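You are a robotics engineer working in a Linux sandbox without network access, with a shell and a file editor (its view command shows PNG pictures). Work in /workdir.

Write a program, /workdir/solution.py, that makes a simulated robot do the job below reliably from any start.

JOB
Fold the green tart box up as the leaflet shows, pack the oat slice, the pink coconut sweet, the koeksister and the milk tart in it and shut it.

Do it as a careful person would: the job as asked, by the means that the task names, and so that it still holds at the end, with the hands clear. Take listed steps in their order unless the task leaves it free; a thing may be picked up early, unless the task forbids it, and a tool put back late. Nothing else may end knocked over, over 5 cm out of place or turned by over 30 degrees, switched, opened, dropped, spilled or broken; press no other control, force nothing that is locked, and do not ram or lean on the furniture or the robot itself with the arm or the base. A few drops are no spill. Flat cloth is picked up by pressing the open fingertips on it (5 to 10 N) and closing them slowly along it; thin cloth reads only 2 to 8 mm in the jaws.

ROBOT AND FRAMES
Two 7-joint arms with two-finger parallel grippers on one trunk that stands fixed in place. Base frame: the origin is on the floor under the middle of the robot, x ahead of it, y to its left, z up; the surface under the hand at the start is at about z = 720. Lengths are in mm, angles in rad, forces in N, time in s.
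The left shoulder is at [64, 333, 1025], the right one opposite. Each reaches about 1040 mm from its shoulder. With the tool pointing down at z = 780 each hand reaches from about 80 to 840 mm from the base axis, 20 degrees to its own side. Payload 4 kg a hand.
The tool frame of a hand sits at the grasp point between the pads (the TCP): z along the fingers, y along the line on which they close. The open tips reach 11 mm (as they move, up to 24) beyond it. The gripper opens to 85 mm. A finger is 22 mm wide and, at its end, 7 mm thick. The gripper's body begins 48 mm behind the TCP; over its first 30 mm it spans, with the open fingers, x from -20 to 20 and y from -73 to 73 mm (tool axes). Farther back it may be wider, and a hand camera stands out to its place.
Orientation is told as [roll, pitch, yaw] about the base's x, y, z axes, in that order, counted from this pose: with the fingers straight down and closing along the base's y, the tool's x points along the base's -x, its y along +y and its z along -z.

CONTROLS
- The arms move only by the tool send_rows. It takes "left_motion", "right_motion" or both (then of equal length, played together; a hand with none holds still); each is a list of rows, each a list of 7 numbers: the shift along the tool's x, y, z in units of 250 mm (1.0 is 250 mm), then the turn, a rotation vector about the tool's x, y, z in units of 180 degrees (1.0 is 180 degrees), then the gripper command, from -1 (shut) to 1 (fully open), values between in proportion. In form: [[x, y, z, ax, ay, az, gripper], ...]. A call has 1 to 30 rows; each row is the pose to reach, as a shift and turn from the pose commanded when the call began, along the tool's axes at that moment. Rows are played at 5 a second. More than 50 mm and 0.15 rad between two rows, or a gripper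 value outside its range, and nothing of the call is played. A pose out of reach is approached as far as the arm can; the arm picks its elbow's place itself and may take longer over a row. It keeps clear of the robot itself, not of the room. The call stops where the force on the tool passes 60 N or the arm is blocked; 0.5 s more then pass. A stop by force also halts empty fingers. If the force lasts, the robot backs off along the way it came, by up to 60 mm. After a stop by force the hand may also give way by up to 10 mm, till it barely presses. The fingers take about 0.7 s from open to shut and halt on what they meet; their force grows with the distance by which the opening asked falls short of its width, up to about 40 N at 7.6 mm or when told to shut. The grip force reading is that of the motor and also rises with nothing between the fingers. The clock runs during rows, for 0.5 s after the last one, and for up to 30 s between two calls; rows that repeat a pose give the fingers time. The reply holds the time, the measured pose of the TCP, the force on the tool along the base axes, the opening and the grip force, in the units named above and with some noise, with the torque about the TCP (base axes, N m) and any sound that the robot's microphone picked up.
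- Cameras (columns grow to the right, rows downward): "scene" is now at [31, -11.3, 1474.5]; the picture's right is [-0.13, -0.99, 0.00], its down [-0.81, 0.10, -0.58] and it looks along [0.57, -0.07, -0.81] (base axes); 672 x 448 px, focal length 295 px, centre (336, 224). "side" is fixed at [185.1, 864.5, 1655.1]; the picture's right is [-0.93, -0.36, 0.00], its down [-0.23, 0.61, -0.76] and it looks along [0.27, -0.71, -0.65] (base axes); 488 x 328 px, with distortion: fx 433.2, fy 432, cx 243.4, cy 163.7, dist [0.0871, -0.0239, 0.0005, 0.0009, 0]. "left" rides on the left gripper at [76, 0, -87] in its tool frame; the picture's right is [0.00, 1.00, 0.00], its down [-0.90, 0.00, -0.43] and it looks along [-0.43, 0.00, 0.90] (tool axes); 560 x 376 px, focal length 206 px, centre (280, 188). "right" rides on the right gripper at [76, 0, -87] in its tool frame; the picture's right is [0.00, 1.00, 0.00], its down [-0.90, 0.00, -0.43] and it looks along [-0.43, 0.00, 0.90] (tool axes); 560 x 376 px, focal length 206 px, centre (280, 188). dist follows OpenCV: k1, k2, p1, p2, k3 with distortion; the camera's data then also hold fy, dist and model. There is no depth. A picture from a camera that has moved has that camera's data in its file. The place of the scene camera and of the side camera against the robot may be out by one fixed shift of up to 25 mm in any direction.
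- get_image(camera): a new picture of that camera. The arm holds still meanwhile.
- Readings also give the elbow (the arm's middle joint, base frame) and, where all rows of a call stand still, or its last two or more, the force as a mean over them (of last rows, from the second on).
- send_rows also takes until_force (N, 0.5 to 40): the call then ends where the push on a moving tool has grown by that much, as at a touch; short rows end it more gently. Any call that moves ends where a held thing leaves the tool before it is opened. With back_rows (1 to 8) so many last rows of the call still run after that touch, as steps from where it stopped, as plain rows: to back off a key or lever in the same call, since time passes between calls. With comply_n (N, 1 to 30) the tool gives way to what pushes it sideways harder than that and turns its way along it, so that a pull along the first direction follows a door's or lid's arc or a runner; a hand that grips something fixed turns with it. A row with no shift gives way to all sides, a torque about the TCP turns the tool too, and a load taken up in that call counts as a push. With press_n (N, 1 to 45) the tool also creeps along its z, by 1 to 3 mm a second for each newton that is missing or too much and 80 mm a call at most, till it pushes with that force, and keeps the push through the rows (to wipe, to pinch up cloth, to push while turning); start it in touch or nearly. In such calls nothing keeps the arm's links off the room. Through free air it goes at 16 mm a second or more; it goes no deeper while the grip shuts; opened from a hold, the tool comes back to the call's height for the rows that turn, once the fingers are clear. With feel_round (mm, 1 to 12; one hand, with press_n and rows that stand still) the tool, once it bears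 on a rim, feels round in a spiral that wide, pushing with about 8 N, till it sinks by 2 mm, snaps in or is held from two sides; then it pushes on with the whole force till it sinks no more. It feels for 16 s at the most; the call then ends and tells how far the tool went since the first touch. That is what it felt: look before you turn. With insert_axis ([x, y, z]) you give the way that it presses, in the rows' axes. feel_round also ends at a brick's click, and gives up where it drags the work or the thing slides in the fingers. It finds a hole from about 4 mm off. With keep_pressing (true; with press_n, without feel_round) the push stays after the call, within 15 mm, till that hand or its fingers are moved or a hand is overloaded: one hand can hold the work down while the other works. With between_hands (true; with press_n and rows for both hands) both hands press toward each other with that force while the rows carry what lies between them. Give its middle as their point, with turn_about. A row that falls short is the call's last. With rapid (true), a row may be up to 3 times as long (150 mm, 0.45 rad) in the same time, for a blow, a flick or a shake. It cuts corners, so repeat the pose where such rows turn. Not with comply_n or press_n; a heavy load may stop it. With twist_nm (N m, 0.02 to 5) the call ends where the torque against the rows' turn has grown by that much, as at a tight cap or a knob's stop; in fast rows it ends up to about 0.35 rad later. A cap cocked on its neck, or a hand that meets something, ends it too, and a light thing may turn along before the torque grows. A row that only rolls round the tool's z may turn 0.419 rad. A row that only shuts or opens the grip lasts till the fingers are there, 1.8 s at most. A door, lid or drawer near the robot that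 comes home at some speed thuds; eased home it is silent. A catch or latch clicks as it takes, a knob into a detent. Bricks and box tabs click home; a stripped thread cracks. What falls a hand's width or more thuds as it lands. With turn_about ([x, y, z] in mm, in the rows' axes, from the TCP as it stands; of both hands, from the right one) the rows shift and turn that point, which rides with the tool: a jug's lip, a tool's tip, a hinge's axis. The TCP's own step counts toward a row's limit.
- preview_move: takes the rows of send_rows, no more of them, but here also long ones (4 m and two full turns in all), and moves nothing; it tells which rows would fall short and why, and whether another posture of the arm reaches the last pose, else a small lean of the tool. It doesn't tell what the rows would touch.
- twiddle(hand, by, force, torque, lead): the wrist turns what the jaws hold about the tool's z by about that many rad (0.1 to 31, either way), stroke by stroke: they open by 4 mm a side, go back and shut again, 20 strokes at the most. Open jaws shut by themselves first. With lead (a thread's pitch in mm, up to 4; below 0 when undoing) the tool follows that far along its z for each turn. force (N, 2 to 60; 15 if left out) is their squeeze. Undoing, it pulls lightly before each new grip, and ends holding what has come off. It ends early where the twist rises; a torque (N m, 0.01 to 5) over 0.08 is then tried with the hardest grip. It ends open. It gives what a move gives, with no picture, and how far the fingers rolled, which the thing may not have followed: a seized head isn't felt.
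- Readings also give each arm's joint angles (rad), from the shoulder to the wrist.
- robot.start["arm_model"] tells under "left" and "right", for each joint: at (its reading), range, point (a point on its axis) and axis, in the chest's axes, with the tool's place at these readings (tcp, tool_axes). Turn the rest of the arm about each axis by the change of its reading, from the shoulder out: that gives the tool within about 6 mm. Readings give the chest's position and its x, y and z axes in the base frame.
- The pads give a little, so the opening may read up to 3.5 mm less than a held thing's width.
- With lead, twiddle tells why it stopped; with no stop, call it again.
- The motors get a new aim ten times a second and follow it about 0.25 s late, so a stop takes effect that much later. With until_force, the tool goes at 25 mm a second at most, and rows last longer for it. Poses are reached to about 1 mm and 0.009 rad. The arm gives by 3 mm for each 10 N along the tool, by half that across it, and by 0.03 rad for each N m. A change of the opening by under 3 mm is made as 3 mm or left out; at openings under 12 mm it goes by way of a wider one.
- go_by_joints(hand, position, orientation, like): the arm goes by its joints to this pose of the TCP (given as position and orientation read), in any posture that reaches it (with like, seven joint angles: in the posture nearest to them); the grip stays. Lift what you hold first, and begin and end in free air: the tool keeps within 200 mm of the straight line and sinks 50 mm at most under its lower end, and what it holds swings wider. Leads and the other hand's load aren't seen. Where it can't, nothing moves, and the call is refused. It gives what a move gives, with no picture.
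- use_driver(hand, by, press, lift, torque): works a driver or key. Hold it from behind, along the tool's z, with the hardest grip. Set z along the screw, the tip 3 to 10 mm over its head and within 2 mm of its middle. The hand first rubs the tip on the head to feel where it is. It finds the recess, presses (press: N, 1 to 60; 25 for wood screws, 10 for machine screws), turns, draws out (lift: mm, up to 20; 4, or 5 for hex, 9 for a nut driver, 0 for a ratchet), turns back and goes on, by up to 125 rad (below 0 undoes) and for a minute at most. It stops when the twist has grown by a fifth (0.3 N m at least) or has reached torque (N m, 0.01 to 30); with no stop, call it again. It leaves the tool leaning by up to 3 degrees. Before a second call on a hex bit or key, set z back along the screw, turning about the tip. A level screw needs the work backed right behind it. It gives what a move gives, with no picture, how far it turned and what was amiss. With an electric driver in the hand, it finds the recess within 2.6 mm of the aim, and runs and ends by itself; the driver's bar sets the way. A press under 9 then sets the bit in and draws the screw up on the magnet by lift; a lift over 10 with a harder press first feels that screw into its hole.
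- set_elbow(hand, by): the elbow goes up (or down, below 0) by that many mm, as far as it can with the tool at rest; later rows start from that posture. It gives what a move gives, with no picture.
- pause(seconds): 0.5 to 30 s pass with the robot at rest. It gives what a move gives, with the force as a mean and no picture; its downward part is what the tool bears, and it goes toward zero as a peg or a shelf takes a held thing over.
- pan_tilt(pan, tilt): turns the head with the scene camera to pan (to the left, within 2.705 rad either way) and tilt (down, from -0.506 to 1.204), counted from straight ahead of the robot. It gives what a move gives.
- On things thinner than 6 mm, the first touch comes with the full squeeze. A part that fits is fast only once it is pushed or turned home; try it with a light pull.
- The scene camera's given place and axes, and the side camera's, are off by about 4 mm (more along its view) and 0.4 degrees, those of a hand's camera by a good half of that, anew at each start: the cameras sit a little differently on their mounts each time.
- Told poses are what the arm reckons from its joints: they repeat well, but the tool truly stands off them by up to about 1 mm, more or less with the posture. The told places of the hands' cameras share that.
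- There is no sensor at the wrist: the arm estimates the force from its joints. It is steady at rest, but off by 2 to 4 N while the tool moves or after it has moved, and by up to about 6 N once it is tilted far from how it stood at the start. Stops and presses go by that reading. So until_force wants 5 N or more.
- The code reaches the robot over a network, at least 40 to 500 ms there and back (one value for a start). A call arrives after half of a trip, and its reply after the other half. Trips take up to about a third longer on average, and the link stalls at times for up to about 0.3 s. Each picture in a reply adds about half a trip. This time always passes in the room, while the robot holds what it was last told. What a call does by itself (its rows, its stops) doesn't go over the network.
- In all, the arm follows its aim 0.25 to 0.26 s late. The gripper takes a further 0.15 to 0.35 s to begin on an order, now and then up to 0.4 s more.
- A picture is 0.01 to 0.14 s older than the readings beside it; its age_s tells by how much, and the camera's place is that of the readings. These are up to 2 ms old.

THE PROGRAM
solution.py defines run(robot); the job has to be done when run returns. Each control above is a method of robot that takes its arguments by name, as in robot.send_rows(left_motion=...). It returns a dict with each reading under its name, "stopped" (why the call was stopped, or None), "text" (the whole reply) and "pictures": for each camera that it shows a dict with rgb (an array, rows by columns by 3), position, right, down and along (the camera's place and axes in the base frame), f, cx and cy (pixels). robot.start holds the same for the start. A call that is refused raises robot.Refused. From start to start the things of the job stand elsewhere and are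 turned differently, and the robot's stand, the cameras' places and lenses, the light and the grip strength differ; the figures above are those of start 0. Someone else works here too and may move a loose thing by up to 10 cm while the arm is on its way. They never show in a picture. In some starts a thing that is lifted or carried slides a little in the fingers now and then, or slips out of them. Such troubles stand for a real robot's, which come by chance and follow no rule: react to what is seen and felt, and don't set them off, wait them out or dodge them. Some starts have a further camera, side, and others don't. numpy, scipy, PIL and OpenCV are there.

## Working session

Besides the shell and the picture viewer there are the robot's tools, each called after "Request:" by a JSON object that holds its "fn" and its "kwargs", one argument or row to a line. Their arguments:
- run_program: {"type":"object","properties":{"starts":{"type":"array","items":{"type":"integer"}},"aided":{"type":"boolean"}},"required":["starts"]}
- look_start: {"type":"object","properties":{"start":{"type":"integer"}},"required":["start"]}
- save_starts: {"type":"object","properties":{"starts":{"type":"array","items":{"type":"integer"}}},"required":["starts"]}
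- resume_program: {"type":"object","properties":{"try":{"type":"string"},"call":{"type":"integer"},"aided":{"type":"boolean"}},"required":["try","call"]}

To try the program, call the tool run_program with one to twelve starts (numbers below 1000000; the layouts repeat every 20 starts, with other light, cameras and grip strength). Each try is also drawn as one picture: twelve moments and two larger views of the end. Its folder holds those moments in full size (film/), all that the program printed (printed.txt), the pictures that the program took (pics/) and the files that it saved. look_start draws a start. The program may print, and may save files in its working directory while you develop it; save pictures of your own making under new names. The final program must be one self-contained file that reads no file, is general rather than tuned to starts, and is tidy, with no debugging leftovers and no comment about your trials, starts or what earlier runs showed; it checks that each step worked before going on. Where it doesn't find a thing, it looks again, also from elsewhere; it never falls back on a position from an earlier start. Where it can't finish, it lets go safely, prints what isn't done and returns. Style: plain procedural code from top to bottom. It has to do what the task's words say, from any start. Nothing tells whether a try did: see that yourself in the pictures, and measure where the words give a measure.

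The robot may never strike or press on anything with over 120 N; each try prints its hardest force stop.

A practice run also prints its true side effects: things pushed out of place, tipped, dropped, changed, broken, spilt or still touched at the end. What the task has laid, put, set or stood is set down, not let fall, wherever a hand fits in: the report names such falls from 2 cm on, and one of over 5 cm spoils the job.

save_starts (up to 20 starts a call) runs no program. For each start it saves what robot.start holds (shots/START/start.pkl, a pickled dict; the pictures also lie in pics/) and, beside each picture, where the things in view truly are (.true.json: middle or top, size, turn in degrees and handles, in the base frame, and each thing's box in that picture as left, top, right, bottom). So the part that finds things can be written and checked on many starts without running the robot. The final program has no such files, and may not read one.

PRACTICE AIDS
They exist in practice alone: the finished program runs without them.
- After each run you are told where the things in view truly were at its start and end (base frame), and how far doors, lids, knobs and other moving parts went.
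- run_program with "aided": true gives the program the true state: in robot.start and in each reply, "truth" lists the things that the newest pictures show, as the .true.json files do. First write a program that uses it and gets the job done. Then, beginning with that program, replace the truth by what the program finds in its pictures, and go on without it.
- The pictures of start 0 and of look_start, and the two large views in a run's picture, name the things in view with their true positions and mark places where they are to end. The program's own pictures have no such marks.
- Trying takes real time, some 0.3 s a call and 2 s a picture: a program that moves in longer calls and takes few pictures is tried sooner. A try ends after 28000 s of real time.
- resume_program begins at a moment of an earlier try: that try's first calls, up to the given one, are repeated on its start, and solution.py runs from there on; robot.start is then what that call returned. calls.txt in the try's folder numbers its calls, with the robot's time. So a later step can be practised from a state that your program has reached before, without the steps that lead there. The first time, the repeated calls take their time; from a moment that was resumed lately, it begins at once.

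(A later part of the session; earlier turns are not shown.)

```bash
cd /workdir; cat src/vision.py; cat src/dev.py; cat body.py
```

```text
# ---------------------------------------------------------------- the box and how it is seen

def strip(v0, half0, v1, half1):
    return [(-half0, v0), (half0, v0), (half1, v1), (-half1, v1)]


def blank_panels():
    """For each panel: its parent, a point of its crease, the way it runs from there, and its flat outline."""
    panels = {'floor': (None, (0, 0), V, strip(-96.5, 91.5, 96.5, 91.5)),
              'front': ('floor', (0, -96.5), -V, strip(-96.5, 94, -147.5, 94)),
              'ridge': ('front', (0, -147.5), -V, strip(-147.5, 90.5, -154.5, 90.5)),
              'inner': ('ridge', (0, -154.5), -V, strip(-154.5, 89.5, -203, 86.5)),
              'back': ('floor', (0, 96.5), V, strip(96.5, 92, 148, 92)),
              'lid': ('back', (0, 148), V, strip(148, 87.5, 331, 87.5)),
              'flap': ('lid', (0, 331), V, strip(331, 83, 374, 71))}
    for su, side in SIDES.items():
        panels[side + ' side'] = ('floor', (su * 91.5, 0), su * U,
                                  vec((91.5, -93), (143, -93), (143, 93), (91.5, 93)) * (su, 1))
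        panels[side + ' wing'] = ('lid', (su * 87, 0), su * U,
                                  vec((87, 154.5), (96, 157), (107, 163), (119, 178), (130, 198), (130, 307),
                                      (87, 324)) * (su, 1))
        for sv, end in ENDS.items():
            panels[f'{side} {end} ear'] = (side + ' side', (0, sv * 93), sv * V,
                                           vec((95, 93), (141, 93), (141, 133), (131, 152), (95, 152)) * (su, sv))
    return panels


SIDES = {-1: 'near', 1: 'far'}
ENDS = {-1: 'front', 1: 'back'}
PANELS = blank_panels()


def panel_frames(model):
    """For each panel, the turn and the shift that take its points from the flat blank into the room."""
    frames = {None: (turn(UP, model['yaw']), vec(model['x'], model['y'], model['z'] + 1.5))}
    for name, (parent, crease, way, _) in PANELS.items():
        axes, origin = frames[parent]
        fold, crease = turn(np.cross(way, UP), model[name]), vec(*crease, 0)
        frames[name] = (axes @ fold, origin + axes @ (crease - fold @ crease))
    return frames


def mount_names(camera):
    return [f'{camera} camera {k}' for k in range(6)]


def lens(picture, model):
    """The camera's place and axes, corrected for its mounting error."""
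    error = vec(*(model[name] for name in mount_names(picture['camera'])))
    axes = vec(picture['right'], picture['down'], picture['along'])
    return picture['position'] + error[:3] @ axes, Rotation.from_rotvec(np.radians(error[3:])).as_matrix() @ axes


def project(picture, points, model=box):
    eye, axes = lens(picture, model)
    rays = (points - eye) @ axes.T
    return rays[..., :2] / np.maximum(rays[..., 2:], 1) * picture['f'] + (picture['cx'] - 0.5, picture['cy'] - 0.5)


def sample(image, pixels):
    """The image's values at a grid of pixels; 0 beyond its rim."""
    return cv2.remap(image, np.float32(pixels), None, cv2.INTER_LINEAR)


def prepare(picture, camera):
    """Add maps of how green each pixel is, and of what is card (1), wood (-1) or neither (0)."""
    rgb = cv2.GaussianBlur(np.float32(picture['rgb']), (0, 0), 0.7)
    red, green, blue = cv2.split(rgb)
    hue = (green - red) / (green + red + 20)
    card = (hue > 0.06) & (green > blue)
    wood = (hue < 0.0) & (red - blue > 0.12 * red + 4)
    return dict(picture, camera=camera, smooth=rgb, green=green - red, card=np.float32(card) - wood)


def look(robot, camera):
    return prepare(note(robot.get_image(camera=camera))['pictures'][camera], camera)


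def faces(picture, model):
    """Each panel's face toward the camera, on the flat blank and in the picture, and all of them as a mask."""
    frames, eye = panel_frames(model), lens(picture, model)[0]
    mask = np.zeros(picture['card'].shape, np.uint8)
    found = []
    for name, (*_, outline) in PANELS.items():
        axes, origin = frames[name]
        flat = np.c_[outline, np.full(len(outline), 1.5 * np.sign((eye - origin) @ axes[:, 2]))]
        pixels = project(picture, flat @ axes.T + origin, model)
        cv2.fillPoly(mask, [np.int32(np.clip(pixels, -4000, 4000) * 8)], 1, shift=3)
        found.append((name, flat, pixels))
    return found, mask


def overlap(picture, model):
    """How well the model's shape covers card and spares wood, in pixels."""
    return float(np.sum(picture['card'] * faces(picture, model)[1]))


def edge_marks(picture, model, radius):
    """Points on the model's silhouette, each with its outward normal and the nearest card edge in the picture."""
    found, mask = faces(picture, model)
    frames = panel_frames(model)
    names, points, pixels, normals = [], [], [], []
    for name, flat, corners in found:
        winding = np.sign(cv2.contourArea(np.float32(corners), True))
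        for k in range(len(flat)):
            run = corners[k] - corners[k - 1]
            length = np.linalg.norm(run)
            shares = np.linspace(0, 1, int(min(length, 400) / 4) + 2)[1:-1, None]
            names += [name] * len(shares)
            points.append(flat[k - 1] + shares * (flat[k] - flat[k - 1]))
            pixels.append(project(picture, points[-1] @ frames[name][0].T + frames[name][1], model))
            normals.append(np.tile(winding * vec(run[1], -run[0]) / max(length, 1e-6), (len(shares), 1)))
    points, pixels, normals = np.vstack(points), np.vstack(pixels), np.vstack(normals)
    offsets = np.arange(-radius - 2.5, radius + 2.6, 0.5)
    lines = pixels[:, None] + offsets[:, None] * normals[:, None]
    green, card = sample(picture['green'], lines), sample(picture['card'], lines)
    drop = (green[:, 3:-7] - green[:, 7:-3]) * (card[:, :-10] > 0.5) * (card[:, 10:] < -0.5)
    weights = np.maximum(drop - 0.7 * drop.max(1, keepdims=True), 0)
    weights *= np.abs(offsets[5:-5] - offsets[5:-5][drop.argmax(1), None]) <= 1.5
    outer = sample(1 - mask, (pixels + 2.5 * normals)[:, None])[:, 0] > 0
    keep = outer & (drop.max(1) > 4)
    offset = weights[keep] @ offsets[5:-5] / weights[keep].sum(1)
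    return np.array(names)[keep], points[keep], normals[keep], pixels[keep] + offset[:, None] * normals[keep]


def fit(pictures, spreads, radii=(10, 4, 2.5)):
    """Adjust the named values of the box to the card's edges; gives the number of edge points that agree."""
    names = list(spreads)
    spread, before = vec(*spreads.values()), vec(*(box[name] for name in names))

    def misses(values):
        model = box.copy()
        model.update(zip(names, values))
        frames = panel_frames(model)
        parts = []
        for picture, (panels, points, normals, edges) in zip(pictures, marks):
            placed = np.empty_like(points)
            for name in set(panels):
                placed[panels == name] = points[panels == name] @ frames[name][0].T + frames[name][1]
            parts.append(np.sum((project(picture, placed, model) - edges) * normals, 1))
        return np.concatenate(parts + [(values - before) / spread])

    for radius in radii:
        marks = [edge_marks(picture, box, radius) for picture in pictures]
        result = least_squares(misses, vec(*(box[name] for name in names)), loss='cauchy', f_scale=radius / 4,
                               x_scale=spread, max_nfev=12)
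        box.update(zip(names, result.x))
    return int(np.sum(np.abs(result.fun[:-len(names)]) < 1))


def plan_grid(x0, x1, y0, y1, z, pitch):
    """Points of a level plane: x runs down the rows, y along the columns."""
    x, y = np.meshgrid(np.arange(x0, x1, pitch), np.arange(y0, y1, pitch), indexing='ij')
    return np.dstack([x, y, np.full(x.shape, float(z))])


def match_blank(picture):
    """The place and turn at which the flat blank best fits the picture, and the share of it that is seen there."""
    pitch, half = 4, 100
    grid = plan_grid(350 - pitch * half, 850 + pitch * half, -450 - pitch * half, 450 + pitch * half, box['z'], pitch)
    card = sample(picture['card'], project(picture, grid))
    best = (0.0, 0.0, 0.0, 0.0)
    for yaw in range(-180, 180, 4):
        shape = np.zeros((2 * half + 1,) * 2, np.float32)
        for *_, outline in PANELS.values():
            cv2.fillPoly(shape, [np.int32((outline @ turn(UP, yaw)[:2, :2].T / pitch + half)[:, ::-1] * 8)], 1, shift=3)
        scores = cv2.matchTemplate(card, shape, cv2.TM_CCORR) / shape.sum()
        row, column = np.unravel_index(scores.argmax(), scores.shape)
        best = max(best, (scores.max(), *grid[row + half, column + half, :2], yaw))
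    return best


# ---------------------------------------------------------------- dev only
import pickle
np.set_printoptions(suppress=True, precision=1, linewidth=200)
KEYS = []
_note = note
CALLS = [0]
def note(reply):
    CALLS[0] += 1
    if CALLS[0] > 900: raise SystemExit('watchdog')
    ex = [l for l in reply['text'].split('\n') if not l.startswith(('t:', 'left_', 'right_', 'chest', 'head', 'left joints', 'right joints')) and 'as much as was asked' not in l and 'so far' not in l]
    if 'pictures' in reply and reply['pictures']: ex = []
    if ex: print(f"  ! [{reply['t']:.0f}]", ' / '.join(ex)[:230])
    if reply.get('right_elbow', (0, 0))[1] < -385: print('  ELBOW', reply['right_elbow'])
    return _note(reply)
def truth(name):
    for o in now.get('truth', []):
        if o['name'] == name: return o
def ang(keys=None):
    out = []
    for o in now.get('truth', []):
        if o['name'] == 'green tart box':
            out.insert(0, f"box {o['centre'][0]:.0f},{o['centre'][1]:.0f},{o['centre'][2]:.0f} y{o['yaw']:.0f} t{o['tilt']}")
        elif 'now' in o and 'tart box' in o['name']:
            k = ''.join(w[0] for w in o['name'].split()[3:])
            if (not keys and abs(o['now']) > 1.5) or (keys and k in keys): out.append(f"{k}={o['now']:.0f}")
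    return ' '.join(out[:1] + sorted(out[1:]))
def st(tag=''):
    s = tag
    for h in HANDS:
        m = measured(h); t = turn(UP, -box['yaw']) @ (m.place + m.axes[:, 2]*reach(m.gap) - vec(box['x'], box['y'], box['z']))
        s += f" | {h[0]} " + ','.join(f'{x:.0f}' for x in t) + ' F' + ','.join(f'{x:.0f}' for x in now[h+'_contact_force']) + (f" w{now[h+'_gripper_width']}" if now[h+'_gripper_width'] > 0.5 else '')
    print(f"[{now['t']:.0f}]", s, ang(KEYS))
def snap(robot, cam, name):
    rep = note(robot.get_image(camera=cam)); pic = rep['pictures'][cam]
    cv2.imwrite(name + '.png', pic['rgb'][:, :, ::-1]); pickle.dump(dict(pic, truth=rep.get('truth')), open(name + '.pkl', 'wb'))
    return pic
def init(robot):
    now.update(robot.start)
    for hand in HANDS:
        aim[hand] = Pose(None, None, min(85.0, now[hand + '_gripper_width']))
        aim[hand] = measured(hand)
def run(robot):
    init(robot)
    note(robot.pan_tilt(pan=0, tilt=0.95))
    move(robot, left=[at((500, 330, 220), tool(30), 85)], right=[at((560, -330, 220), tool(30), 85)])
    e = [now[h + '_elbow'] for h in HANDS]
    for h in HANDS: note(robot.set_elbow(hand=h, by=200))
    print('elbows', e, [now[h + '_elbow'] for h in HANDS])
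    pic = prepare(snap(robot, 'scene', 'scene'), 'scene')
    s, x, y, yaw = match_blank(pic); box.update(x=x, y=y, yaw=yaw); print(f'{s:.2f}', x, y, yaw)
    for h, v in (('left', 90), ('right', 0)):
        park = aim[h]
        for k, (u, z, yaw) in enumerate(((0, 220, 30), (0, 110, 120), (0, 220, 210))):
            go(robot, h, [at((u, v, z), tool(yaw), 85)]); snap(robot, h, f'{h}{k}')
        go(robot, h, [park._replace(axes=tool(90))])
    box.update(x=0, y=0, yaw=0)
    for n, w, g, to in (('oat slice', 42, 40.5, (628, -71)), ('pink coconut sweet', 34, 32.5, (567, 21)), ('koeksister', 29, 24.5, (566, -57)), ('milk tart', 57, 53, (630, 10))):
        go(robot, 'right', [at((590, -330, 170), tool(90), 85)]); snap(robot, 'right', n[:3] + '0')
        o = truth(n); x, y, z = o['centre']; R = tool(90 if 'tart' in n else o['yaw'] % 180)
        go(robot, 'right', [at((x, y, 80), R, w + 16)]); snap(robot, 'right', n[:3] + '1')
        if truth(n)['centre'] != o['centre']:
            print('MOVED', n, o['centre'], truth(n)['centre'], o['yaw'], truth(n)['yaw']); o = truth(n); x, y, z = o['centre']; R = tool(90 if 'tart' in n else o['yaw'] % 180)
            go(robot, 'right', [at((x, y, 80), R, w + 16)])
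        go(robot, 'right', [at((x, y, z - 726), R, w + 16)], step=15); snap(robot, 'right', n[:3] + '2')
        if truth(n)['centre'] != o['centre']: print('MOVED late', n, o['centre'], truth(n)['centre'])
        out = []
        for k in range(1 if w in (42, 34) else 3):
            if k: go(robot, 'right', [at((x, y, z - 726), R, g)], step=5); set_gap(robot, 'right', w + 10)
            for gg in g + 3.3*np.arange(3, -1, -1): go(robot, 'right', [at((x, y, z - 726), R, gg)]*4)
            out.append(f"w{now['right_gripper_width']} f{now['right_finger_force']}")
            go(robot, 'right', [at((x, y, z - 711), R, g)], step=5); out.append(f"+{truth(n)['centre'][2] - z:.0f}")
        go(robot, 'right', [at((x, y, 70), R, g), at((*to, 70), tool(90), g)], step=20); snap(robot, 'right', n[:3] + '3')
        print(n[:4], *out, '|', now['right_finger_force'], now['right_gripper_width'], np.array(truth(n)['centre']) - (*to, 796), truth(n)['tilt'])
        go(robot, 'right', [at((*to, 7), tool(90), g)], step=10); set_gap(robot, 'right', w + 8)
        go(robot, 'right', [at((*to, 80), tool(90), w + 8)], step=20)
    go(robot, 'right', [at((600, -20, 170), tool(90), 85)]); snap(robot, 'right', 'packed')
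```

```bash
cd /workdir; for f in fold.py more.py body_a.py body_seat.py body_lid.py body_wing.py; do echo "#### $f"; cat old/$f; done
```

```text
#### fold.py
UP = np.array([0, 0, 1.0])
BOX = {'o': np.array([600, -29, 720.0]), 'R': np.eye(3)}
SHOULDER = {'left': np.array([64, 333.0]), 'right': np.array([64, -333.0])}
def sind(a): return np.sin(np.radians(a))
def cosd(a): return np.cos(np.radians(a))
def vec(*a): return np.array(a, float)
def tool(yaw, lean=0, toward=(1, 0, 0)):
    """box-frame tool axes: turned by yaw, then the wrist leaned toward a direction"""
    ax = np.cross(UP, vec(*toward)); ax /= np.linalg.norm(ax)
    return Rot.from_rotvec(ax*np.radians(lean)).as_matrix() @ rpy(0, 0, yaw)
def P(pt, R, g, ox=0, oy=0):
    """world waypoint that puts a point of the finger ends on a box-frame point"""
    p = vec(*pt) - R @ vec(ox, oy, tip_len(g))
    return (BOX['o'] + BOX['R'] @ p, BOX['R'] @ R, g)
def btip(h):
    return BOX['R'].T @ (tip(h) - BOX['o'])
def truth_box():
    for o in LAST.get('truth', []):
        if o['name'] == 'green tart box':
            BOX['o'] = vec(o['centre'][0], o['centre'][1], 720); BOX['R'] = Rot.from_euler('z', o['yaw'], degrees=True).as_matrix()
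def go(robot, h, wps, **kw):
    return move(robot, **{h: wps}, **kw)
def rise(robot, h, height=110):
    p, R = meas(LAST, h)
    dz = max(0, height - btip(h)[2])
    return go(robot, h, [(p + UP*min(dz, 3), R), (p + UP*dz, R)], step=20)
def travel(robot, h, wp, height=110):
    p, R, g = CMD[h]
    z0 = BOX['o'][2] + height
    a = p + UP*max(0, z0 - (p + R[:, 2]*24)[2]); b = wp[0] + UP*max(0, z0 - (wp[0] + wp[1][:, 2]*24)[2])
    y0 = yaw_of(R); y1 = yaw_of(wp[1])
    mid = []
    if abs(y1 - y0) > 120:
        mid = [(a + (b-a)*s, rpy(0, 0, y0 + (y1-y0)*s), wp[2]) for s in (0.33, 0.66)]
    go(robot, h, [(a, R, g)] + mid + [(b, wp[1], wp[2])])
    return go(robot, h, [wp], step=20)
def yaw_of(R):
    y = np.degrees(np.arctan2(-R[0, 1] + -R[1, 0], R[1, 1] - R[0, 0]))
    return (y + 30) % 360 - 30
def hold(robot, h, u, v, R, depth=20, top=3):
    travel(robot, h, P((u, v, top + 12), R, 0))
    wp = P((u, v, top + 1), R, 0)
    d = SHOULDER[h] - wp[0][:2]; d = np.append(0.38*d/np.linalg.norm(d), -1)
    go(robot, h, [wp, (wp[0] + d*depth,)], step=4)
    CMD[h+'_free'] = wp
def unhold(robot, h):
    wp = CMD.pop(h+'_free')
    go(robot, h, [wp, (wp[0] + UP*8,)], step=5)
OTHER = {'left': 'right', 'right': 'left'}
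def fold_flat(robot, h, hinge, out, L, yaw, top, wait=0, push=13, lean=3.5):
    hinge = vec(*hinge, 0); out = vec(*out, 0); o = OTHER[h]
    def C(s, z, g=85, lean=3.5):
        R = tool(yaw, lean, out)
        return P(hinge + out*s + UP*z, R, g, oy=g/2*np.sign(R[:, 1] @ out))
    rest = (CMD[o][0],); brace = (CMD[o][0] + BOX['R'] @ out*5,)
    travel(robot, h, C(L + 7, 10))
    move(robot, **{h: [C(L + 7, -3.5), C(L, -3.5), C(L - push, -3)], o: [rest, rest, brace]}, step=2.5); st('pushed')
    go(robot, h, [C(L*cosd(a) - push, L*sind(a) - a/10) for a in (5, 15, 25, 35, 42)], step=2); st('lifted')
    move(robot, **{h: [C(L*cosd(42), L*sind(42) - 2), C(L + 5, L*0.45), C(L + 5, 5)], o: [rest]}, step=6); st('under')
    go(robot, h, [C(L - 4, 5), C(L - 9, 13), C(L*0.62, 0.48*L), C(L*0.42, 0.64*L)], step=3); st('up')
    r = L - 11
    def A(a): return C(r*cosd(a) + 1.5*sind(a), 1.5 + r*sind(a) - 1.5*cosd(a), 30, lean)
    go(robot, h, [A(a) for a in np.linspace(85, top, 12)], step=5); st('over')
    if wait: LAST.update(robot.pause(seconds=wait)); st('waited')
    go(robot, h, [A(a) for a in np.linspace(top, 90, 5)] + [C(L*0.6, r + 4, 30), C(L*0.6, L + 25, 30)], step=10); st('released')
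def fold_ear(robot, h, su, sv, top=150, wait=4):
    turn = su*sv
    yaw0 = 90 if turn > 0 else 270
    def E(a, g=0, out=0, z=24):
        d = vec(-su*sind(a), sv*cosd(a), 0)
        return P(vec(su*(92 + out), sv*93, z) + 42*d, tool(yaw0 + turn*a), g)
    travel(robot, h, E(0, 50, 6))
    go(robot, h, [E(0, 30, 3), E(0, 10), E(0), E(0)], step=2); st('ear held')
    go(robot, h, [E(a) for a in np.linspace(0, top, 21)[1:]], step=10); 
    LAST.update(robot.pause(seconds=wait)); st('ear over')
    go(robot, h, [E(a) for a in np.linspace(top, 85, 10)] + [E(85, 10), E(85, 20), E(85, 20), E(85, 20), E(85, 20, z=45), E(85, 20, z=85)], step=15); st('ear free')
def raise_front(robot):
    h = 'right'; L = 106.5
    def O(v, z, lean=3.5, g=85):
        return P((0, v, z), tool(0, lean, (0, -1, 0)), g, oy=-g/2)
    def C(r, a, lean=3.5, g=85, dz=0):
        return O(-96.5 - r*cosd(a), r*sind(a) + dz, lean, g)
    def M(a, push, lean=3.5, dz=0):
        return O(-150.5 - 52.5*cosd(a) + push, 52.5*sind(a) + dz, lean)
    travel(robot, h, M(0, -6, dz=10))
    go(robot, h, [M(0, -6, dz=-3.5), M(0, 0, dz=-3.5), M(0, 11, dz=-3)], step=2.5); st('pushed')
    go(robot, h, [M(a, 11, l, -a/10) for a, l in ((5, 3.5), (15, 5), (25, 10), (35, 15), (45, 20), (58, 20))], step=2); st('58')
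    go(robot, h, [M(58, 0, 20, -6), O(-207, 30, 25), O(-205, 14, 30), O(-190, 4.5, 33)], step=6); st('under')
    def K(f, b, lean, g=85, s=28):
        return O(-96.5 - 54*cosd(f) - s*cosd(f + b) - 1.5*sind(f + b), 1.5 + 54*sind(f) + s*sind(f + b) - 1.5*cosd(f + b), lean, g)
    go(robot, h, [O(-178, 12, 35), K(0, 50, 35), K(15, 50, 35), K(30, 50, 35)], step=3); st('30')
    go(robot, h, [K(45, 50, 35, 60), K(60, 50, 30, 40), K(75, 50, 25, 40), K(92, 50, 20, 40)], step=4)
    LAST.update(robot.pause(seconds=6)); st('wall up')
    go(robot, h, [K(70, 35, 25, 40), O(-150, 70, 25, 40), O(-175, 115, 25, 0)], step=12); st('free')
def crease_top(robot):
    h = 'right'
    def N(v, z, lean):
        return P((0, v, z), tool(90, lean, (0, -1, 0)), 0, ox=-11)
    go(robot, h, [N(-165, 120, 20), N(-160, 66, 20)], step=15); st('ready')
    go(robot, h, [N(-135, 66, 20), N(-105, 72, 20), N(-84, 70, 15)], step=5); st('tipped')
    go(robot, h, [N(-76, 60, 8), N(-74, 42, 3)], step=2.5)
    LAST.update(robot.pause(seconds=5)); st('ridge')
    go(robot, h, [N(-62, 46, 0), N(-48, 44, 0), N(-48, 30, 0)], step=2.5)
    LAST.update(robot.pause(seconds=5)); st('iw')
    go(robot, h, [N(-50, 50, 0), N(-75, 85, 5), N(-130, 120, 15)], step=10); st('free')
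def roll_front(robot):
    h = 'right'
    def J(outer, inner, g=None):
        d = vec(*inner) - vec(*outer); m = (vec(*inner) + vec(*outer))/2
        w = np.linalg.norm(d)
        return P((0, m[0], m[1]), tool(0, np.degrees(np.arctan2(d[1], d[0])), (0, -1, 0)), w if g is None else g)
    go(robot, h, [J((-185, 85), (-144, 119)), J((-170, 44), (-129, 78))], step=15); st('ready')
    go(robot, h, [J((-145, 38), (-104, 72)), J((-120, 38), (-80, 69))], step=6); st('tipped')
    go(robot, h, [J((-98.5, 38), (-68, 61)), J((-98.5, 32), (-64, 46))], step=2.5); st('level')
    go(robot, h, [J((-98.5, 23), (-66, 30)), J((-98.5, 18), (-75, 20))], step=1.5); st('down')
    go(robot, h, [J((-98.5, 16), (-84, 16))]*5, step=1.5); st('14')
    go(robot, h, [J((-98.5, 16), (-88, 16), 9)]*6, step=1.5); st('9')
    snap(robot, 'scene', 's2')
    go(robot, h, [J((-98.5, 20), (-88, 20), 30)]*5 + [J((-98.5, 110), (-88, 110), 30)], step=15); st('off')
def glide(robot, h, wp, step=35):
    """free-air move in pieces, keeping the right elbow off the window"""
    a = list(CMD[h]); b = full(h, wp)
    n = nsteps(a, b, 300, 0.45)
    for i in range(n):
        go(robot, h, [interp(a, b, (i + 1)/n)], step=step)
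        if h == 'right' and LAST['right_elbow'][1] < -345:
            e = LAST['right_elbow']; LAST.update(robot.set_elbow(hand=h, by=80)); print('   elbow', e, '->', LAST['right_elbow'])
    print('   glide', h, LAST[h + '_elbow'])
#### more.py
def grip_front(robot, u=0, lean=35):
    travel(robot, 'right', P((u, -93, 22), tool(0, lean, (-1, 0, 0)), 36), height=100)
    go(robot, 'right', [(None, None, 20), (None, None, 10)] + [(None, None, 6)]*5)
def lid_point(bw, l, s, n=0, u=0):
    a = bw + l
    return vec(u, 96.5 + 51.5*cosd(bw) + s*cosd(a) - n*sind(a), 1.5 + 51.5*sind(bw) + s*sind(a) + n*cosd(a))
def raise_lid(robot):
    h = 'left'; L = 226
    def E(bw, l, push, lean, up=0, dz=0, g=85):
        R = tool(180, lean, (0, 1, 0))
        return P(lid_point(bw, l, L - push, -1.5) + UP*dz + R[:, 2]*up, R, g, oy=-g/2)
    travel(robot, h, E(0, 0, -7, 3.5, dz=10))
    go(robot, h, [E(0, 0, -7, 3.5, dz=-3.5), E(0, 0, 0, 3.5, dz=-3.5), E(0, 0, 9, 3.5, dz=-3)], step=2.5)
    go(robot, h, [E(0, a, 9, 3.5, dz=-3) for a in (2, 6, 12, 18)], step=5)
    go(robot, h, [E(0, a, 9, 3.5, dz=-3) for a in (24, 30, 36, 40)], step=5); st('40')
    go(robot, h, [E(0, 40, -10, 3.5, dz=-3), E(0, 25, -25, 20), E(0, 3, -25, 40)], step=10)
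    go(robot, h, [E(0, 3, -5, 45), E(0, 3, 14, 45), E(0, 15, 0, 48, 22)], step=5)
    go(robot, h, [E(0, 25, 0, 50, 24, g=50), E(0, 38, 0, 52, 26, g=20)], step=8)
    def F(bw, l, g=0, s=200, lf=0):
        return P(lid_point(bw, l, s), tool(180, 90 - bw - l, (0, 1, 0)), g)
    go(robot, h, [F(0, 38, 10)] + [F(0, 38)]*4); st('pinched')
    go(robot, h, [F(b, 38 - b*28/92, s=200 + min(b/10, 6)) for b in np.linspace(0, 92, 12)], step=12); snap(robot, 'scene', 'b2')
    LAST.update(robot.pause(seconds=10)); st('up')
    go(robot, h, [F(b, 12, s=204) for b in np.linspace(90, 40, 5)] + [F(40, 12, 60, s=204)]*5 + [F(40, 12, 60, s=260)], step=20); snap(robot, 'scene', 'b3'); st('free')
def fold_wing(robot, su, bw, l, top=150, wait=8, gamma=50, g0=0, r=36):
    h = 'left'; a0 = bw + l
    along = vec(0, cosd(a0), sind(a0)); normal = vec(0, -sind(a0), cosd(a0))
    def W(t, g=0, tilt=0, back=0):
        d = vec(su*cosd(t), 0, 0) + normal*sind(t)
        turn = Rot.from_rotvec(np.cross(along, d)*np.radians(tilt)).as_matrix()
        R = turn @ tool(180 - su*t, 90 - a0, (0, 1, 0))
        return P(lid_point(bw, l, 156, u=su*87) + d*(r - 2.5) + turn @ (d*2.5 - along*(7 - back)), R, g)
    go(robot, h, [W(0, 70, g0, back=100)]); go(robot, h, [W(0, 70, g0)], step=15)
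    go(robot, h, [W(0, g, g0) for g in (50, 30, 10, 0, 0, 0)]); st('held')
    assert LAST['left_gripper_width'] > 1
    go(robot, h, [W(t, tilt=g0) for t in np.linspace(0, 90, 10)[1:]] + [W(90, tilt=k) for k in np.linspace(g0, gamma, 5)[1:]], step=10); st('pivoted')
    go(robot, h, [W(t, tilt=gamma) for t in np.linspace(90, 140, 7)[1:]], step=10); st('140')
    for t in range(148, top + 1, 4): go(robot, h, [W(t, tilt=gamma)]); st(f'{t}')
    LAST.update(robot.pause(seconds=wait))
    go(robot, h, [W(t, tilt=gamma) for t in np.linspace(top - 6, 98, 7)], step=15)
    go(robot, h, [W(98, 20, gamma)]*4 + [W(98, 20, gamma, 90)], step=15); LAST.update(robot.get_image(camera='left')); st('free')
def true_angle(k):
    for o in LAST['truth']:
        if 'now' in o and ''.join(w[0] for w in o['name'].split()[3:]) == k: return o['now']
def fold_flap(robot, bw, l, top=115):
    h = 'left'
    def F(bw, l, f, g=0, r=18):
        a = bw + l + f
        return P(lid_point(bw, l, 183) + r*vec(0, cosd(a), sind(a)), tool(180, 90 - a, (0, 1, 0)), g)
    go(robot, h, [F(bw, l, 0, 70, 100)]); go(robot, h, [F(bw, l, 0, 70)], step=15)
    go(robot, h, [F(bw, l, 0, g) for g in (50, 30, 10, 0, 0, 0)]); st('held')
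    go(robot, h, [F(bw - 6*k, l - 2*k, top*k) for k in np.linspace(0, 1, 14)[1:]], step=12); snap(robot, 'scene', 'f1')
    LAST.update(robot.pause(seconds=8)); st('over')
    go(robot, h, [F(bw - 6 + 6*k, l - 2 + 2*k, top + (65 - top)*k) for k in np.linspace(0, 1, 8)[1:]] + [F(bw, l, 65, 40)]*5 + [F(bw, l, 65, 40, 70)], step=12)
    go(robot, h, [(CMD[h][0] + vec(0, 60, 30), BOX['R'] @ tool(180))]); snap(robot, 'scene', 'f2'); st('free')
def shut_lid(robot, bw, l):
    def N(v, z, lean): return P((0, v, z), tool(90, lean, (0, -1, 0)), 0, ox=-11)
    def S(bw, l, s, d, g=0, off=0): return P(lid_point(bw, l, s, -1.5 - off), tool(180, 90 - d, (0, 1, 0)), g, oy=g/2 + 7)
    p, R, g = CMD['right']
    print(LAST['right_elbow'])
    go(robot, 'right', [(p, R, 30)]*4 + [(p - R[:, 2]*80, R, 30)], step=20)
    glide(robot, 'right', P((0, -130, 110), tool(0), 0)); glide(robot, 'right', P((0, -130, 110), tool(90), 0)); glide(robot, 'right', N(-140, 100, 30))
    go(robot, 'right', [N(-110, 35, 30)], step=20)
    go(robot, 'right', [N(-98.5, 35, 30)], step=4)
    d0 = bw + l - 35
    go(robot, 'left', [S(bw, l, 170, d0, off=50), S(bw, l, 40, d0, off=14)], step=25); st('behind')
    go(robot, 'left', [S(bw + (90 - bw)*k, l, 40, d0 + (55 - d0)*k) for k in np.linspace(0, 1, 8)], step=4); snap(robot, 'scene', 'c1'); st('upright')
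    go(robot, 'left', [S(93, 25, 44, 58), S(93, 35, 47, 60)], step=3); st('35')
    go(robot, 'left', [S(93, 45, 50, 62), S(93, 58, 52, 66)], step=2); snap(robot, 'scene', 'c2'); st('58')
    if np.linalg.norm(LAST['left_position'] - CMD['left'][0]) > 6: raise Halt
    go(robot, 'left', [S(93, 58, 52, 66, g) for g in (10, 20, 30, 40, 50, 60)] + [S(92, 66, 52, 62, 60), S(91, 72, 52, 60, 60)], step=2); st('72')
    go(robot, 'left', [S(91, 72, 52, 60, g) for g in (56, 52, 52, 52)], step=2); snap(robot, 'right', 'c3'); st('backed')
    go(robot, 'right', [N(-125, 45, 30), N(-135, 95, 20), N(-105, 94, 15)], step=8); snap(robot, 'scene', 'c4'); st('at flap')
    go(robot, 'right', [N(-90, 90, 12), N(-76, 84, 10)], step=2); snap(robot, 'right', 'c5'); st('tucked')
    move(robot, right=[N(-79, 59, 10)], left=[S(91, 81, 52, 60, 50)], step=2); st('entered')
    go(robot, 'right', [N(-100, 62, 10), N(-105, 105, 10), N(-55, 105, 0)], step=6); snap(robot, 'scene', 'c6'); st('caught')
    go(robot, 'right', [N(-55, 75, 0), N(-58, 56, 0)], step=3); st('down')
    go(robot, 'right', [N(-58, 50, 0)], step=2); LAST.update(robot.pause(seconds=8)); st('pressed')
    move(robot, right=[N(-58, 58, 0), N(-90, 130, 10)], left=[S(91, 81, 52, 60, 65), S(91, 30, 90, 70, 65, 50)], step=10); LAST.update(robot.pause(seconds=10)); snap(robot, 'scene', 'c7'); st('end')
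def stand_lid(robot, bw, l):
    def S(bw, l, s, d, g=0, off=0): return P(lid_point(bw, l, s, -1.5 - off), tool(180, 90 - d, (0, 1, 0)), g, oy=g/2 + 7)
    d0 = bw + l - 28
    go(robot, 'left', [S(bw, l, 290, 70, off=10), S(bw, l, 240, d0 + 10, off=30), S(bw, l, 190, d0, off=22), S(bw, l, 75, d0, off=12)], step=25); snap(robot, 'scene', 't0'); st('behind')
    go(robot, 'left', [S(bw + (93 - bw)*k, l + (20 - l)*k, 75 + 8*k, d0 + (60 - d0)*k) for k in np.linspace(0, 1, 10)], step=6); snap(robot, 'scene', 't1'); st('upright')
    go(robot, 'left', [S(93, 32, 86, 62)], step=3); LAST.update(robot.pause(seconds=10)); st('32')
    go(robot, 'left', [S(93 - 55*k, 32 - 18*k, 86, 62 - 42*k) for k in np.linspace(0, 1, 6)] + [S(38, 14, 86, 20, off=15), S(38, 14, 240, 30, off=30)], step=15); snap(robot, 'scene', 't2'); st('stands')
#### body_a.py
def run(robot):
    init(robot)
    robot.pan_tilt(pan=0, tilt=0.95)
    move(robot, left=[([450, 130, 950], rpy(0,0,0), 0)], right=[([600, -250, 950], rpy(0,0,90), 85)])
    hold(robot, 'left', -40, -35, tool(0, 15, (-0.5,1,0)), 20)
    robot.get_image(camera='scene')
    fold_flat(robot, 'right', (92, -50), (1, 0), 51, 90, 149, wait=15)
    travel(robot, 'right', P((60, -170, 120), tool(135), 0))
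    unhold(robot, 'left'); truth_box()
    travel(robot, 'left', P((-130, 100, 120), tool(90), 85))
    hold(robot, 'right', 45, -10, tool(180, 15, (0.5,-1,0)), 23)
    snap(robot, 'scene', 's1'); truth_box()
    fold_flat(robot, 'left', (-92, 0), (-1, 0), 51, 90, 149, wait=15, lean=15)
    unhold(robot, 'right')
    travel(robot, 'left', P((-92, 135, 120), tool(270), 50))
    hold(robot, 'right', 0, -55, tool(90, 20, (0,-1,0)), 18)
    snap(robot, 'left', 's2'); truth_box()
    fold_ear(robot, 'left', -1, 1)
    fold_ear(robot, 'left', 1, 1)
    unhold(robot, 'right')
    travel(robot, 'right', P((-92, -135, 120), tool(90), 50))
    hold(robot, 'left', 0, 45, tool(270, 20, (0,1,0)), 18)
    snap(robot, 'right', 's3'); truth_box()
    fold_ear(robot, 'right', -1, -1)
    fold_ear(robot, 'right', 1, -1)
    travel(robot, 'right', P((0, -150, 140), tool(90), 85))
    unhold(robot, 'left')
    snap(robot, 'right', 's4'); st('end')
#### body_seat.py
def run(robot):
    init(robot); truth_box()
    BOX['R'] = Rot.from_euler('z', -0.6, degrees=True).as_matrix(); BOX['o'] = vec(602.7, -28.3, 720)
    KEYS[:] = 'fw wt iw ls rs lfe rfe'.split()
    st('begin')
    def S(su, out, z):
        g, lean = (40, 20) if su < 0 else (65, 12)
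        R = tool(90, lean, (su, 0, 0))
        return P((su*(93.5 + out), -82, z - g*sind(lean)), R, g, oy=np.sign(R[:, 1] @ vec(su, 0, 0))*g/2)
    move(robot, left=[P((0, 30, 120), tool(135, 10, (-1,1,0)), 40), P((-110, 0, 120), tool(90, 20, (-1,0,0)), 40)], right=[P((0, -120, 120), tool(45), 65), S(1, 6, 120)])
    move(robot, left=[S(-1, 6, 95)], right=[S(1, 6, 95)])
    move(robot, left=[S(-1, 6, 59)], right=[S(1, 6, 59)], step=6); robot.get_image(camera='scene'); st('down')
    for out in (1, -1, -2.5):
        move(robot, left=[S(-1, out, 59)]*3, right=[S(1, out, 59)]*3, step=2); st(f'in {out}')
    for z in (54, 50, 46, 42):
        move(robot, left=[S(-1, -2.5, z)]*3, right=[S(1, -2.5, z)]*3, step=2); st(f'z {z}')
    snap(robot, 'left', 's1'); snap(robot, 'right', 's2')
    move(robot, left=[S(-1, -2.5, 57), S(-1, 6, 60), S(-1, 6, 120)], right=[S(1, -2.5, 57), S(1, 6, 60), S(1, 6, 120)], step=6)
    snap(robot, 'left', 's3'); st('off')
#### body_lid.py
def run(robot):
    init(robot); truth_box(); CMD['left'][2] = 40; CMD['right'][2] = 65
    BOX['R'] = Rot.from_euler('z', -0.8, degrees=True).as_matrix(); BOX['o'] = vec(603.5, -27.4, 720)
    KEYS[:] = 'bw l llw rlw lf'.split()
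    move(robot, left=[(CMD['left'][0] + vec(-6, 0, 2),), (CMD['left'][0] + vec(-30, 20, 60),)], right=[(CMD['right'][0] + vec(6, 0, 2),), (CMD['right'][0] + vec(6, -30, 60),)], step=10)
    travel(robot, 'left', P((0, 340, 150), tool(180), 85))
    grip_front(robot)
    raise_lid(robot)
    snap(robot, 'left', 's2'); st('lid')
    bw, l = true_angle('bw') or 34, true_angle('l') or 12
    assert 20 < bw < 60
    fold_wing(robot, -1, bw, l, two=True, top=145)
    fold_wing(robot, 1, bw, l, two=True, top=145)
    fold_flap(robot, bw, l, 112)
    bw, l = true_angle('bw') or 32, true_angle('l') or 11
    stand_lid(robot, bw, l)
#### body_wing.py
def run(robot):
    init(robot); CMD['left'][2] = 60; CMD['right'][2] = 6
    BOX['R'] = Rot.from_euler('z', -0.9, degrees=True).as_matrix(); BOX['o'] = vec(602.5, -27.8, 720)
    KEYS[:] = 'bw l llw rlw lf'.split()
    fold_wing(robot, -1, 33, 12, top=160, gamma=20, g0=20)
    fold_wing(robot, 1, 33, 12, top=160, gamma=35, g0=10)
    fold_flap(robot, 32, 12, 112)
    stand_lid(robot, 30, 13)
```

```bash
cd /workdir; cat old/lib.py | head -70; cat mont.py
```

```text
import numpy as np, cv2
np.set_printoptions(suppress=True, precision=1)
from scipy.spatial.transform import Rotation as Rot
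R0 = np.diag([-1.0, 1.0, -1.0])
CMD = {}
LAST = {}
KEYS = []
def rpy(r=0, p=0, y=0):
    return Rot.from_euler('xyz', [r, p, y], degrees=True).as_matrix() @ R0
def meas(rep, h):
    return np.array(rep[h+'_position'], float), Rot.from_euler('xyz', rep[h+'_orientation']).as_matrix() @ R0
def init(robot):
    LAST.update(robot.start)
    for h in ('left', 'right'):
        p, R = meas(robot.start, h)
        CMD[h] = [p, R, min(85.0, robot.start[h+'_gripper_width'])]
def interp(a, b, s):
    rv = Rot.from_matrix(a[1].T @ b[1]).as_rotvec()
    return [a[0] + (b[0]-a[0])*s, a[1] @ Rot.from_rotvec(rv*s).as_matrix(), a[2] + (b[2]-a[2])*s]
def nsteps(a, b, step, turn=0.14):
    ang = np.linalg.norm(Rot.from_matrix(a[1].T @ b[1]).as_rotvec())
    return max(1, int(np.ceil(max(np.linalg.norm(b[0]-a[0])/step, ang/turn))))
def row(c, q):
    return [*(c[1].T @ (q[0]-c[0])/250), *(Rot.from_matrix(c[1].T @ q[1]).as_rotvec()/np.pi), float(np.clip(q[2]/42.5-1, -1, 1))]
def play(robot, paths, **kw):
    n = max(len(p) for p in paths.values())
    for i in range(0, n, 30):
        args = {}; ends = {}
        for h, p in paths.items():
            p = (p + [p[-1]]*n)[:n][i:i+30]
            args[h+'_motion'] = [[float(v) for v in row(CMD[h], q)] for q in p]
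            ends[h] = p[-1]
        rep = robot.send_rows(**args, **kw)
        LAST.update(rep)
        if rep['right_elbow'][1] < -370: print('  ELBOW', rep['right_elbow'])
        ex = [l for l in rep['text'].split('\n') if not l.startswith(('t:', 'left_', 'right_', 'chest', 'head', 'left joints', 'right joints')) and 'as much as was asked' not in l and 'so far' not in l]
        if ex: print(f"  ! [{rep['t']:.0f}]", ' / '.join(ex)[:330], {h: (rep[h+'_joint angles'], rep[h+'_elbow']) for h in paths} if 'short' in ex[0] else '')
        for h in paths:
            CMD[h] = list(ends[h])
            if rep['stopped'] or kw.get('press_n') or 'short by' in rep['text']:
                CMD[h][0], CMD[h][1] = meas(rep, h)
        if rep['stopped'] and not kw.get('until_force'):
            raise Halt
        if rep['stopped'] or 'short by' in rep['text']:
            break
    return rep
def full(h, q, prev=None):
    prev = prev or CMD[h]
    q = list(q) + [None]*(3-len(q))
    return [np.array(q[0], float) if q[0] is not None else prev[0], q[1] if q[1] is not None else prev[1], q[2] if q[2] is not None else prev[2]]
def move(robot, step=40, turn=0.14, **kw):
    """move(robot, left=[(p,R,g),...], right=[...]) waypoints"""
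    W = {h: kw.pop(h) for h in ('left', 'right') if h in kw}
    paths = {h: [] for h in W}
    cur = {h: CMD[h] for h in W}
    for k in range(max(len(w) for w in W.values())):
        nxt = {h: full(h, W[h][k], cur[h]) if k < len(W[h]) else cur[h] for h in W}
        n = max(nsteps(cur[h], nxt[h], step, turn) for h in W)
        for h in W:
            paths[h] += [interp(cur[h], nxt[h], (i+1)/n) for i in range(n)]
        cur = nxt
    return play(robot, paths, **kw)
def snap(robot, cam, name):
    rep = robot.get_image(camera=cam); LAST.update(rep)
    pic = rep['pictures'][cam]
    cv2.imwrite(name+'.png', pic['rgb'][:, :, ::-1])
    import pickle; pickle.dump(pic, open(name+'.pkl', 'wb'))
    return rep
def tip_len(g):
    s = np.clip((g/2 - 5.6)/57.5, -1, 1)
import sys,cv2,numpy as np,glob,os
# usage: mont.py run cols scale name[:crop] ...
run=sorted(glob.glob(f'runs/{sys.argv[1]}*'))[-1] if sys.argv[1]!='last' else sorted(glob.glob('runs/*'))[-1]
cols=int(sys.argv[2]); sc=float(sys.argv[3]); ims=[]
for n in sys.argv[4:]:
    crop=None
    if ':' in n: n,c=n.split(':'); crop=[int(v) for v in c.split(',')]
    for f in sorted(glob.glob(f'{run}/{n}.png')):
        im=cv2.imread(f)
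        if crop: im=im[crop[1]:crop[3],crop[0]:crop[2]]
        im=cv2.resize(im,None,fx=sc,fy=sc,interpolation=cv2.INTER_CUBIC if sc>1 else cv2.INTER_AREA)
        cv2.putText(im,os.path.basename(f)[:-4],(4,14),0,0.5,(0,255,255),1); ims.append(im)
H=max(i.shape[0] for i in ims);W=max(i.shape[1] for i in ims)
out=np.zeros((H*((len(ims)+cols-1)//cols),W*cols,3),np.uint8)
for k,im in enumerate(ims): out[k//cols*H:k//cols*H+im.shape[0],k%cols*W:k%cols*W+im.shape[1]]=im
cv2.imwrite('v/m.png',out); print(run,out.shape)
```

View /workdir/start0/pics/000_scene.png

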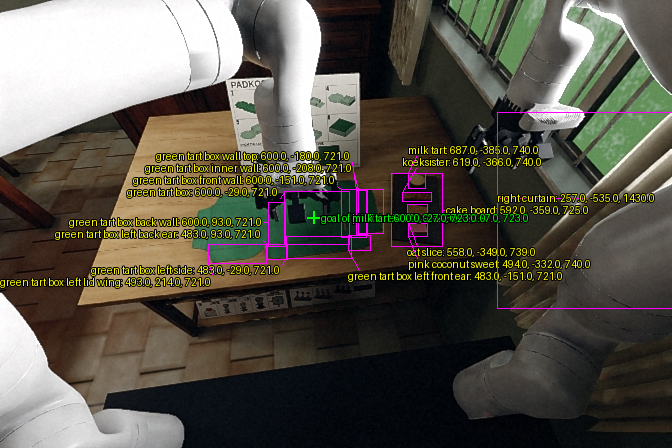

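```bash
cd /workdir; ls runs/051_start0 runs/051_start0/pics | head -80; ls v; python3 mont.py 051_start0 3 0.8 'left?' 'right?'
```

```text
runs/051_start0:
calls.txt
film
film.png
koe0.pkl
koe0.png
koe1.pkl
koe1.png
koe2.pkl
koe2.png
koe3.pkl
koe3.png
left0.pkl
left0.png
left1.pkl
left1.png
left2.pkl
left2.png
mil0.pkl
mil0.png
mil1.pkl
mil1.png
mil2.pkl
mil2.png
mil3.pkl
mil3.png
oat0.pkl
oat0.png
oat1.pkl
oat1.png
oat2.pkl
oat2.png
oat3.pkl
oat3.png
packed.pkl
packed.png
pics
pin0.pkl
pin0.png
pin1.pkl
pin1.png
pin2.pkl
pin2.png
pin3.pkl
pin3.png
printed.txt
right0.pkl
right0.png
right1.pkl
right1.png
right2.pkl
right2.png
scene.pkl
scene.png
solution.py

runs/051_start0/pics:
000_left.json
000_left.png
000_right.json
000_right.png
000_scene.json
000_scene.png
000_side.json
000_side.png
006_scene.json
006_scene.png
008_left.json
008_left.png
011_left.json
011_left.png
013_left.json
013_left.png
017_right.json
017_right.png
020_right.json
020_right.png
022_right.json
022_right.png
026_right.json
a10.png
a17.png
all.png
l0.png
l1.png
l2.png
m.png
m1.png
top.png
runs/051_start0 (602, 1344, 3)
```

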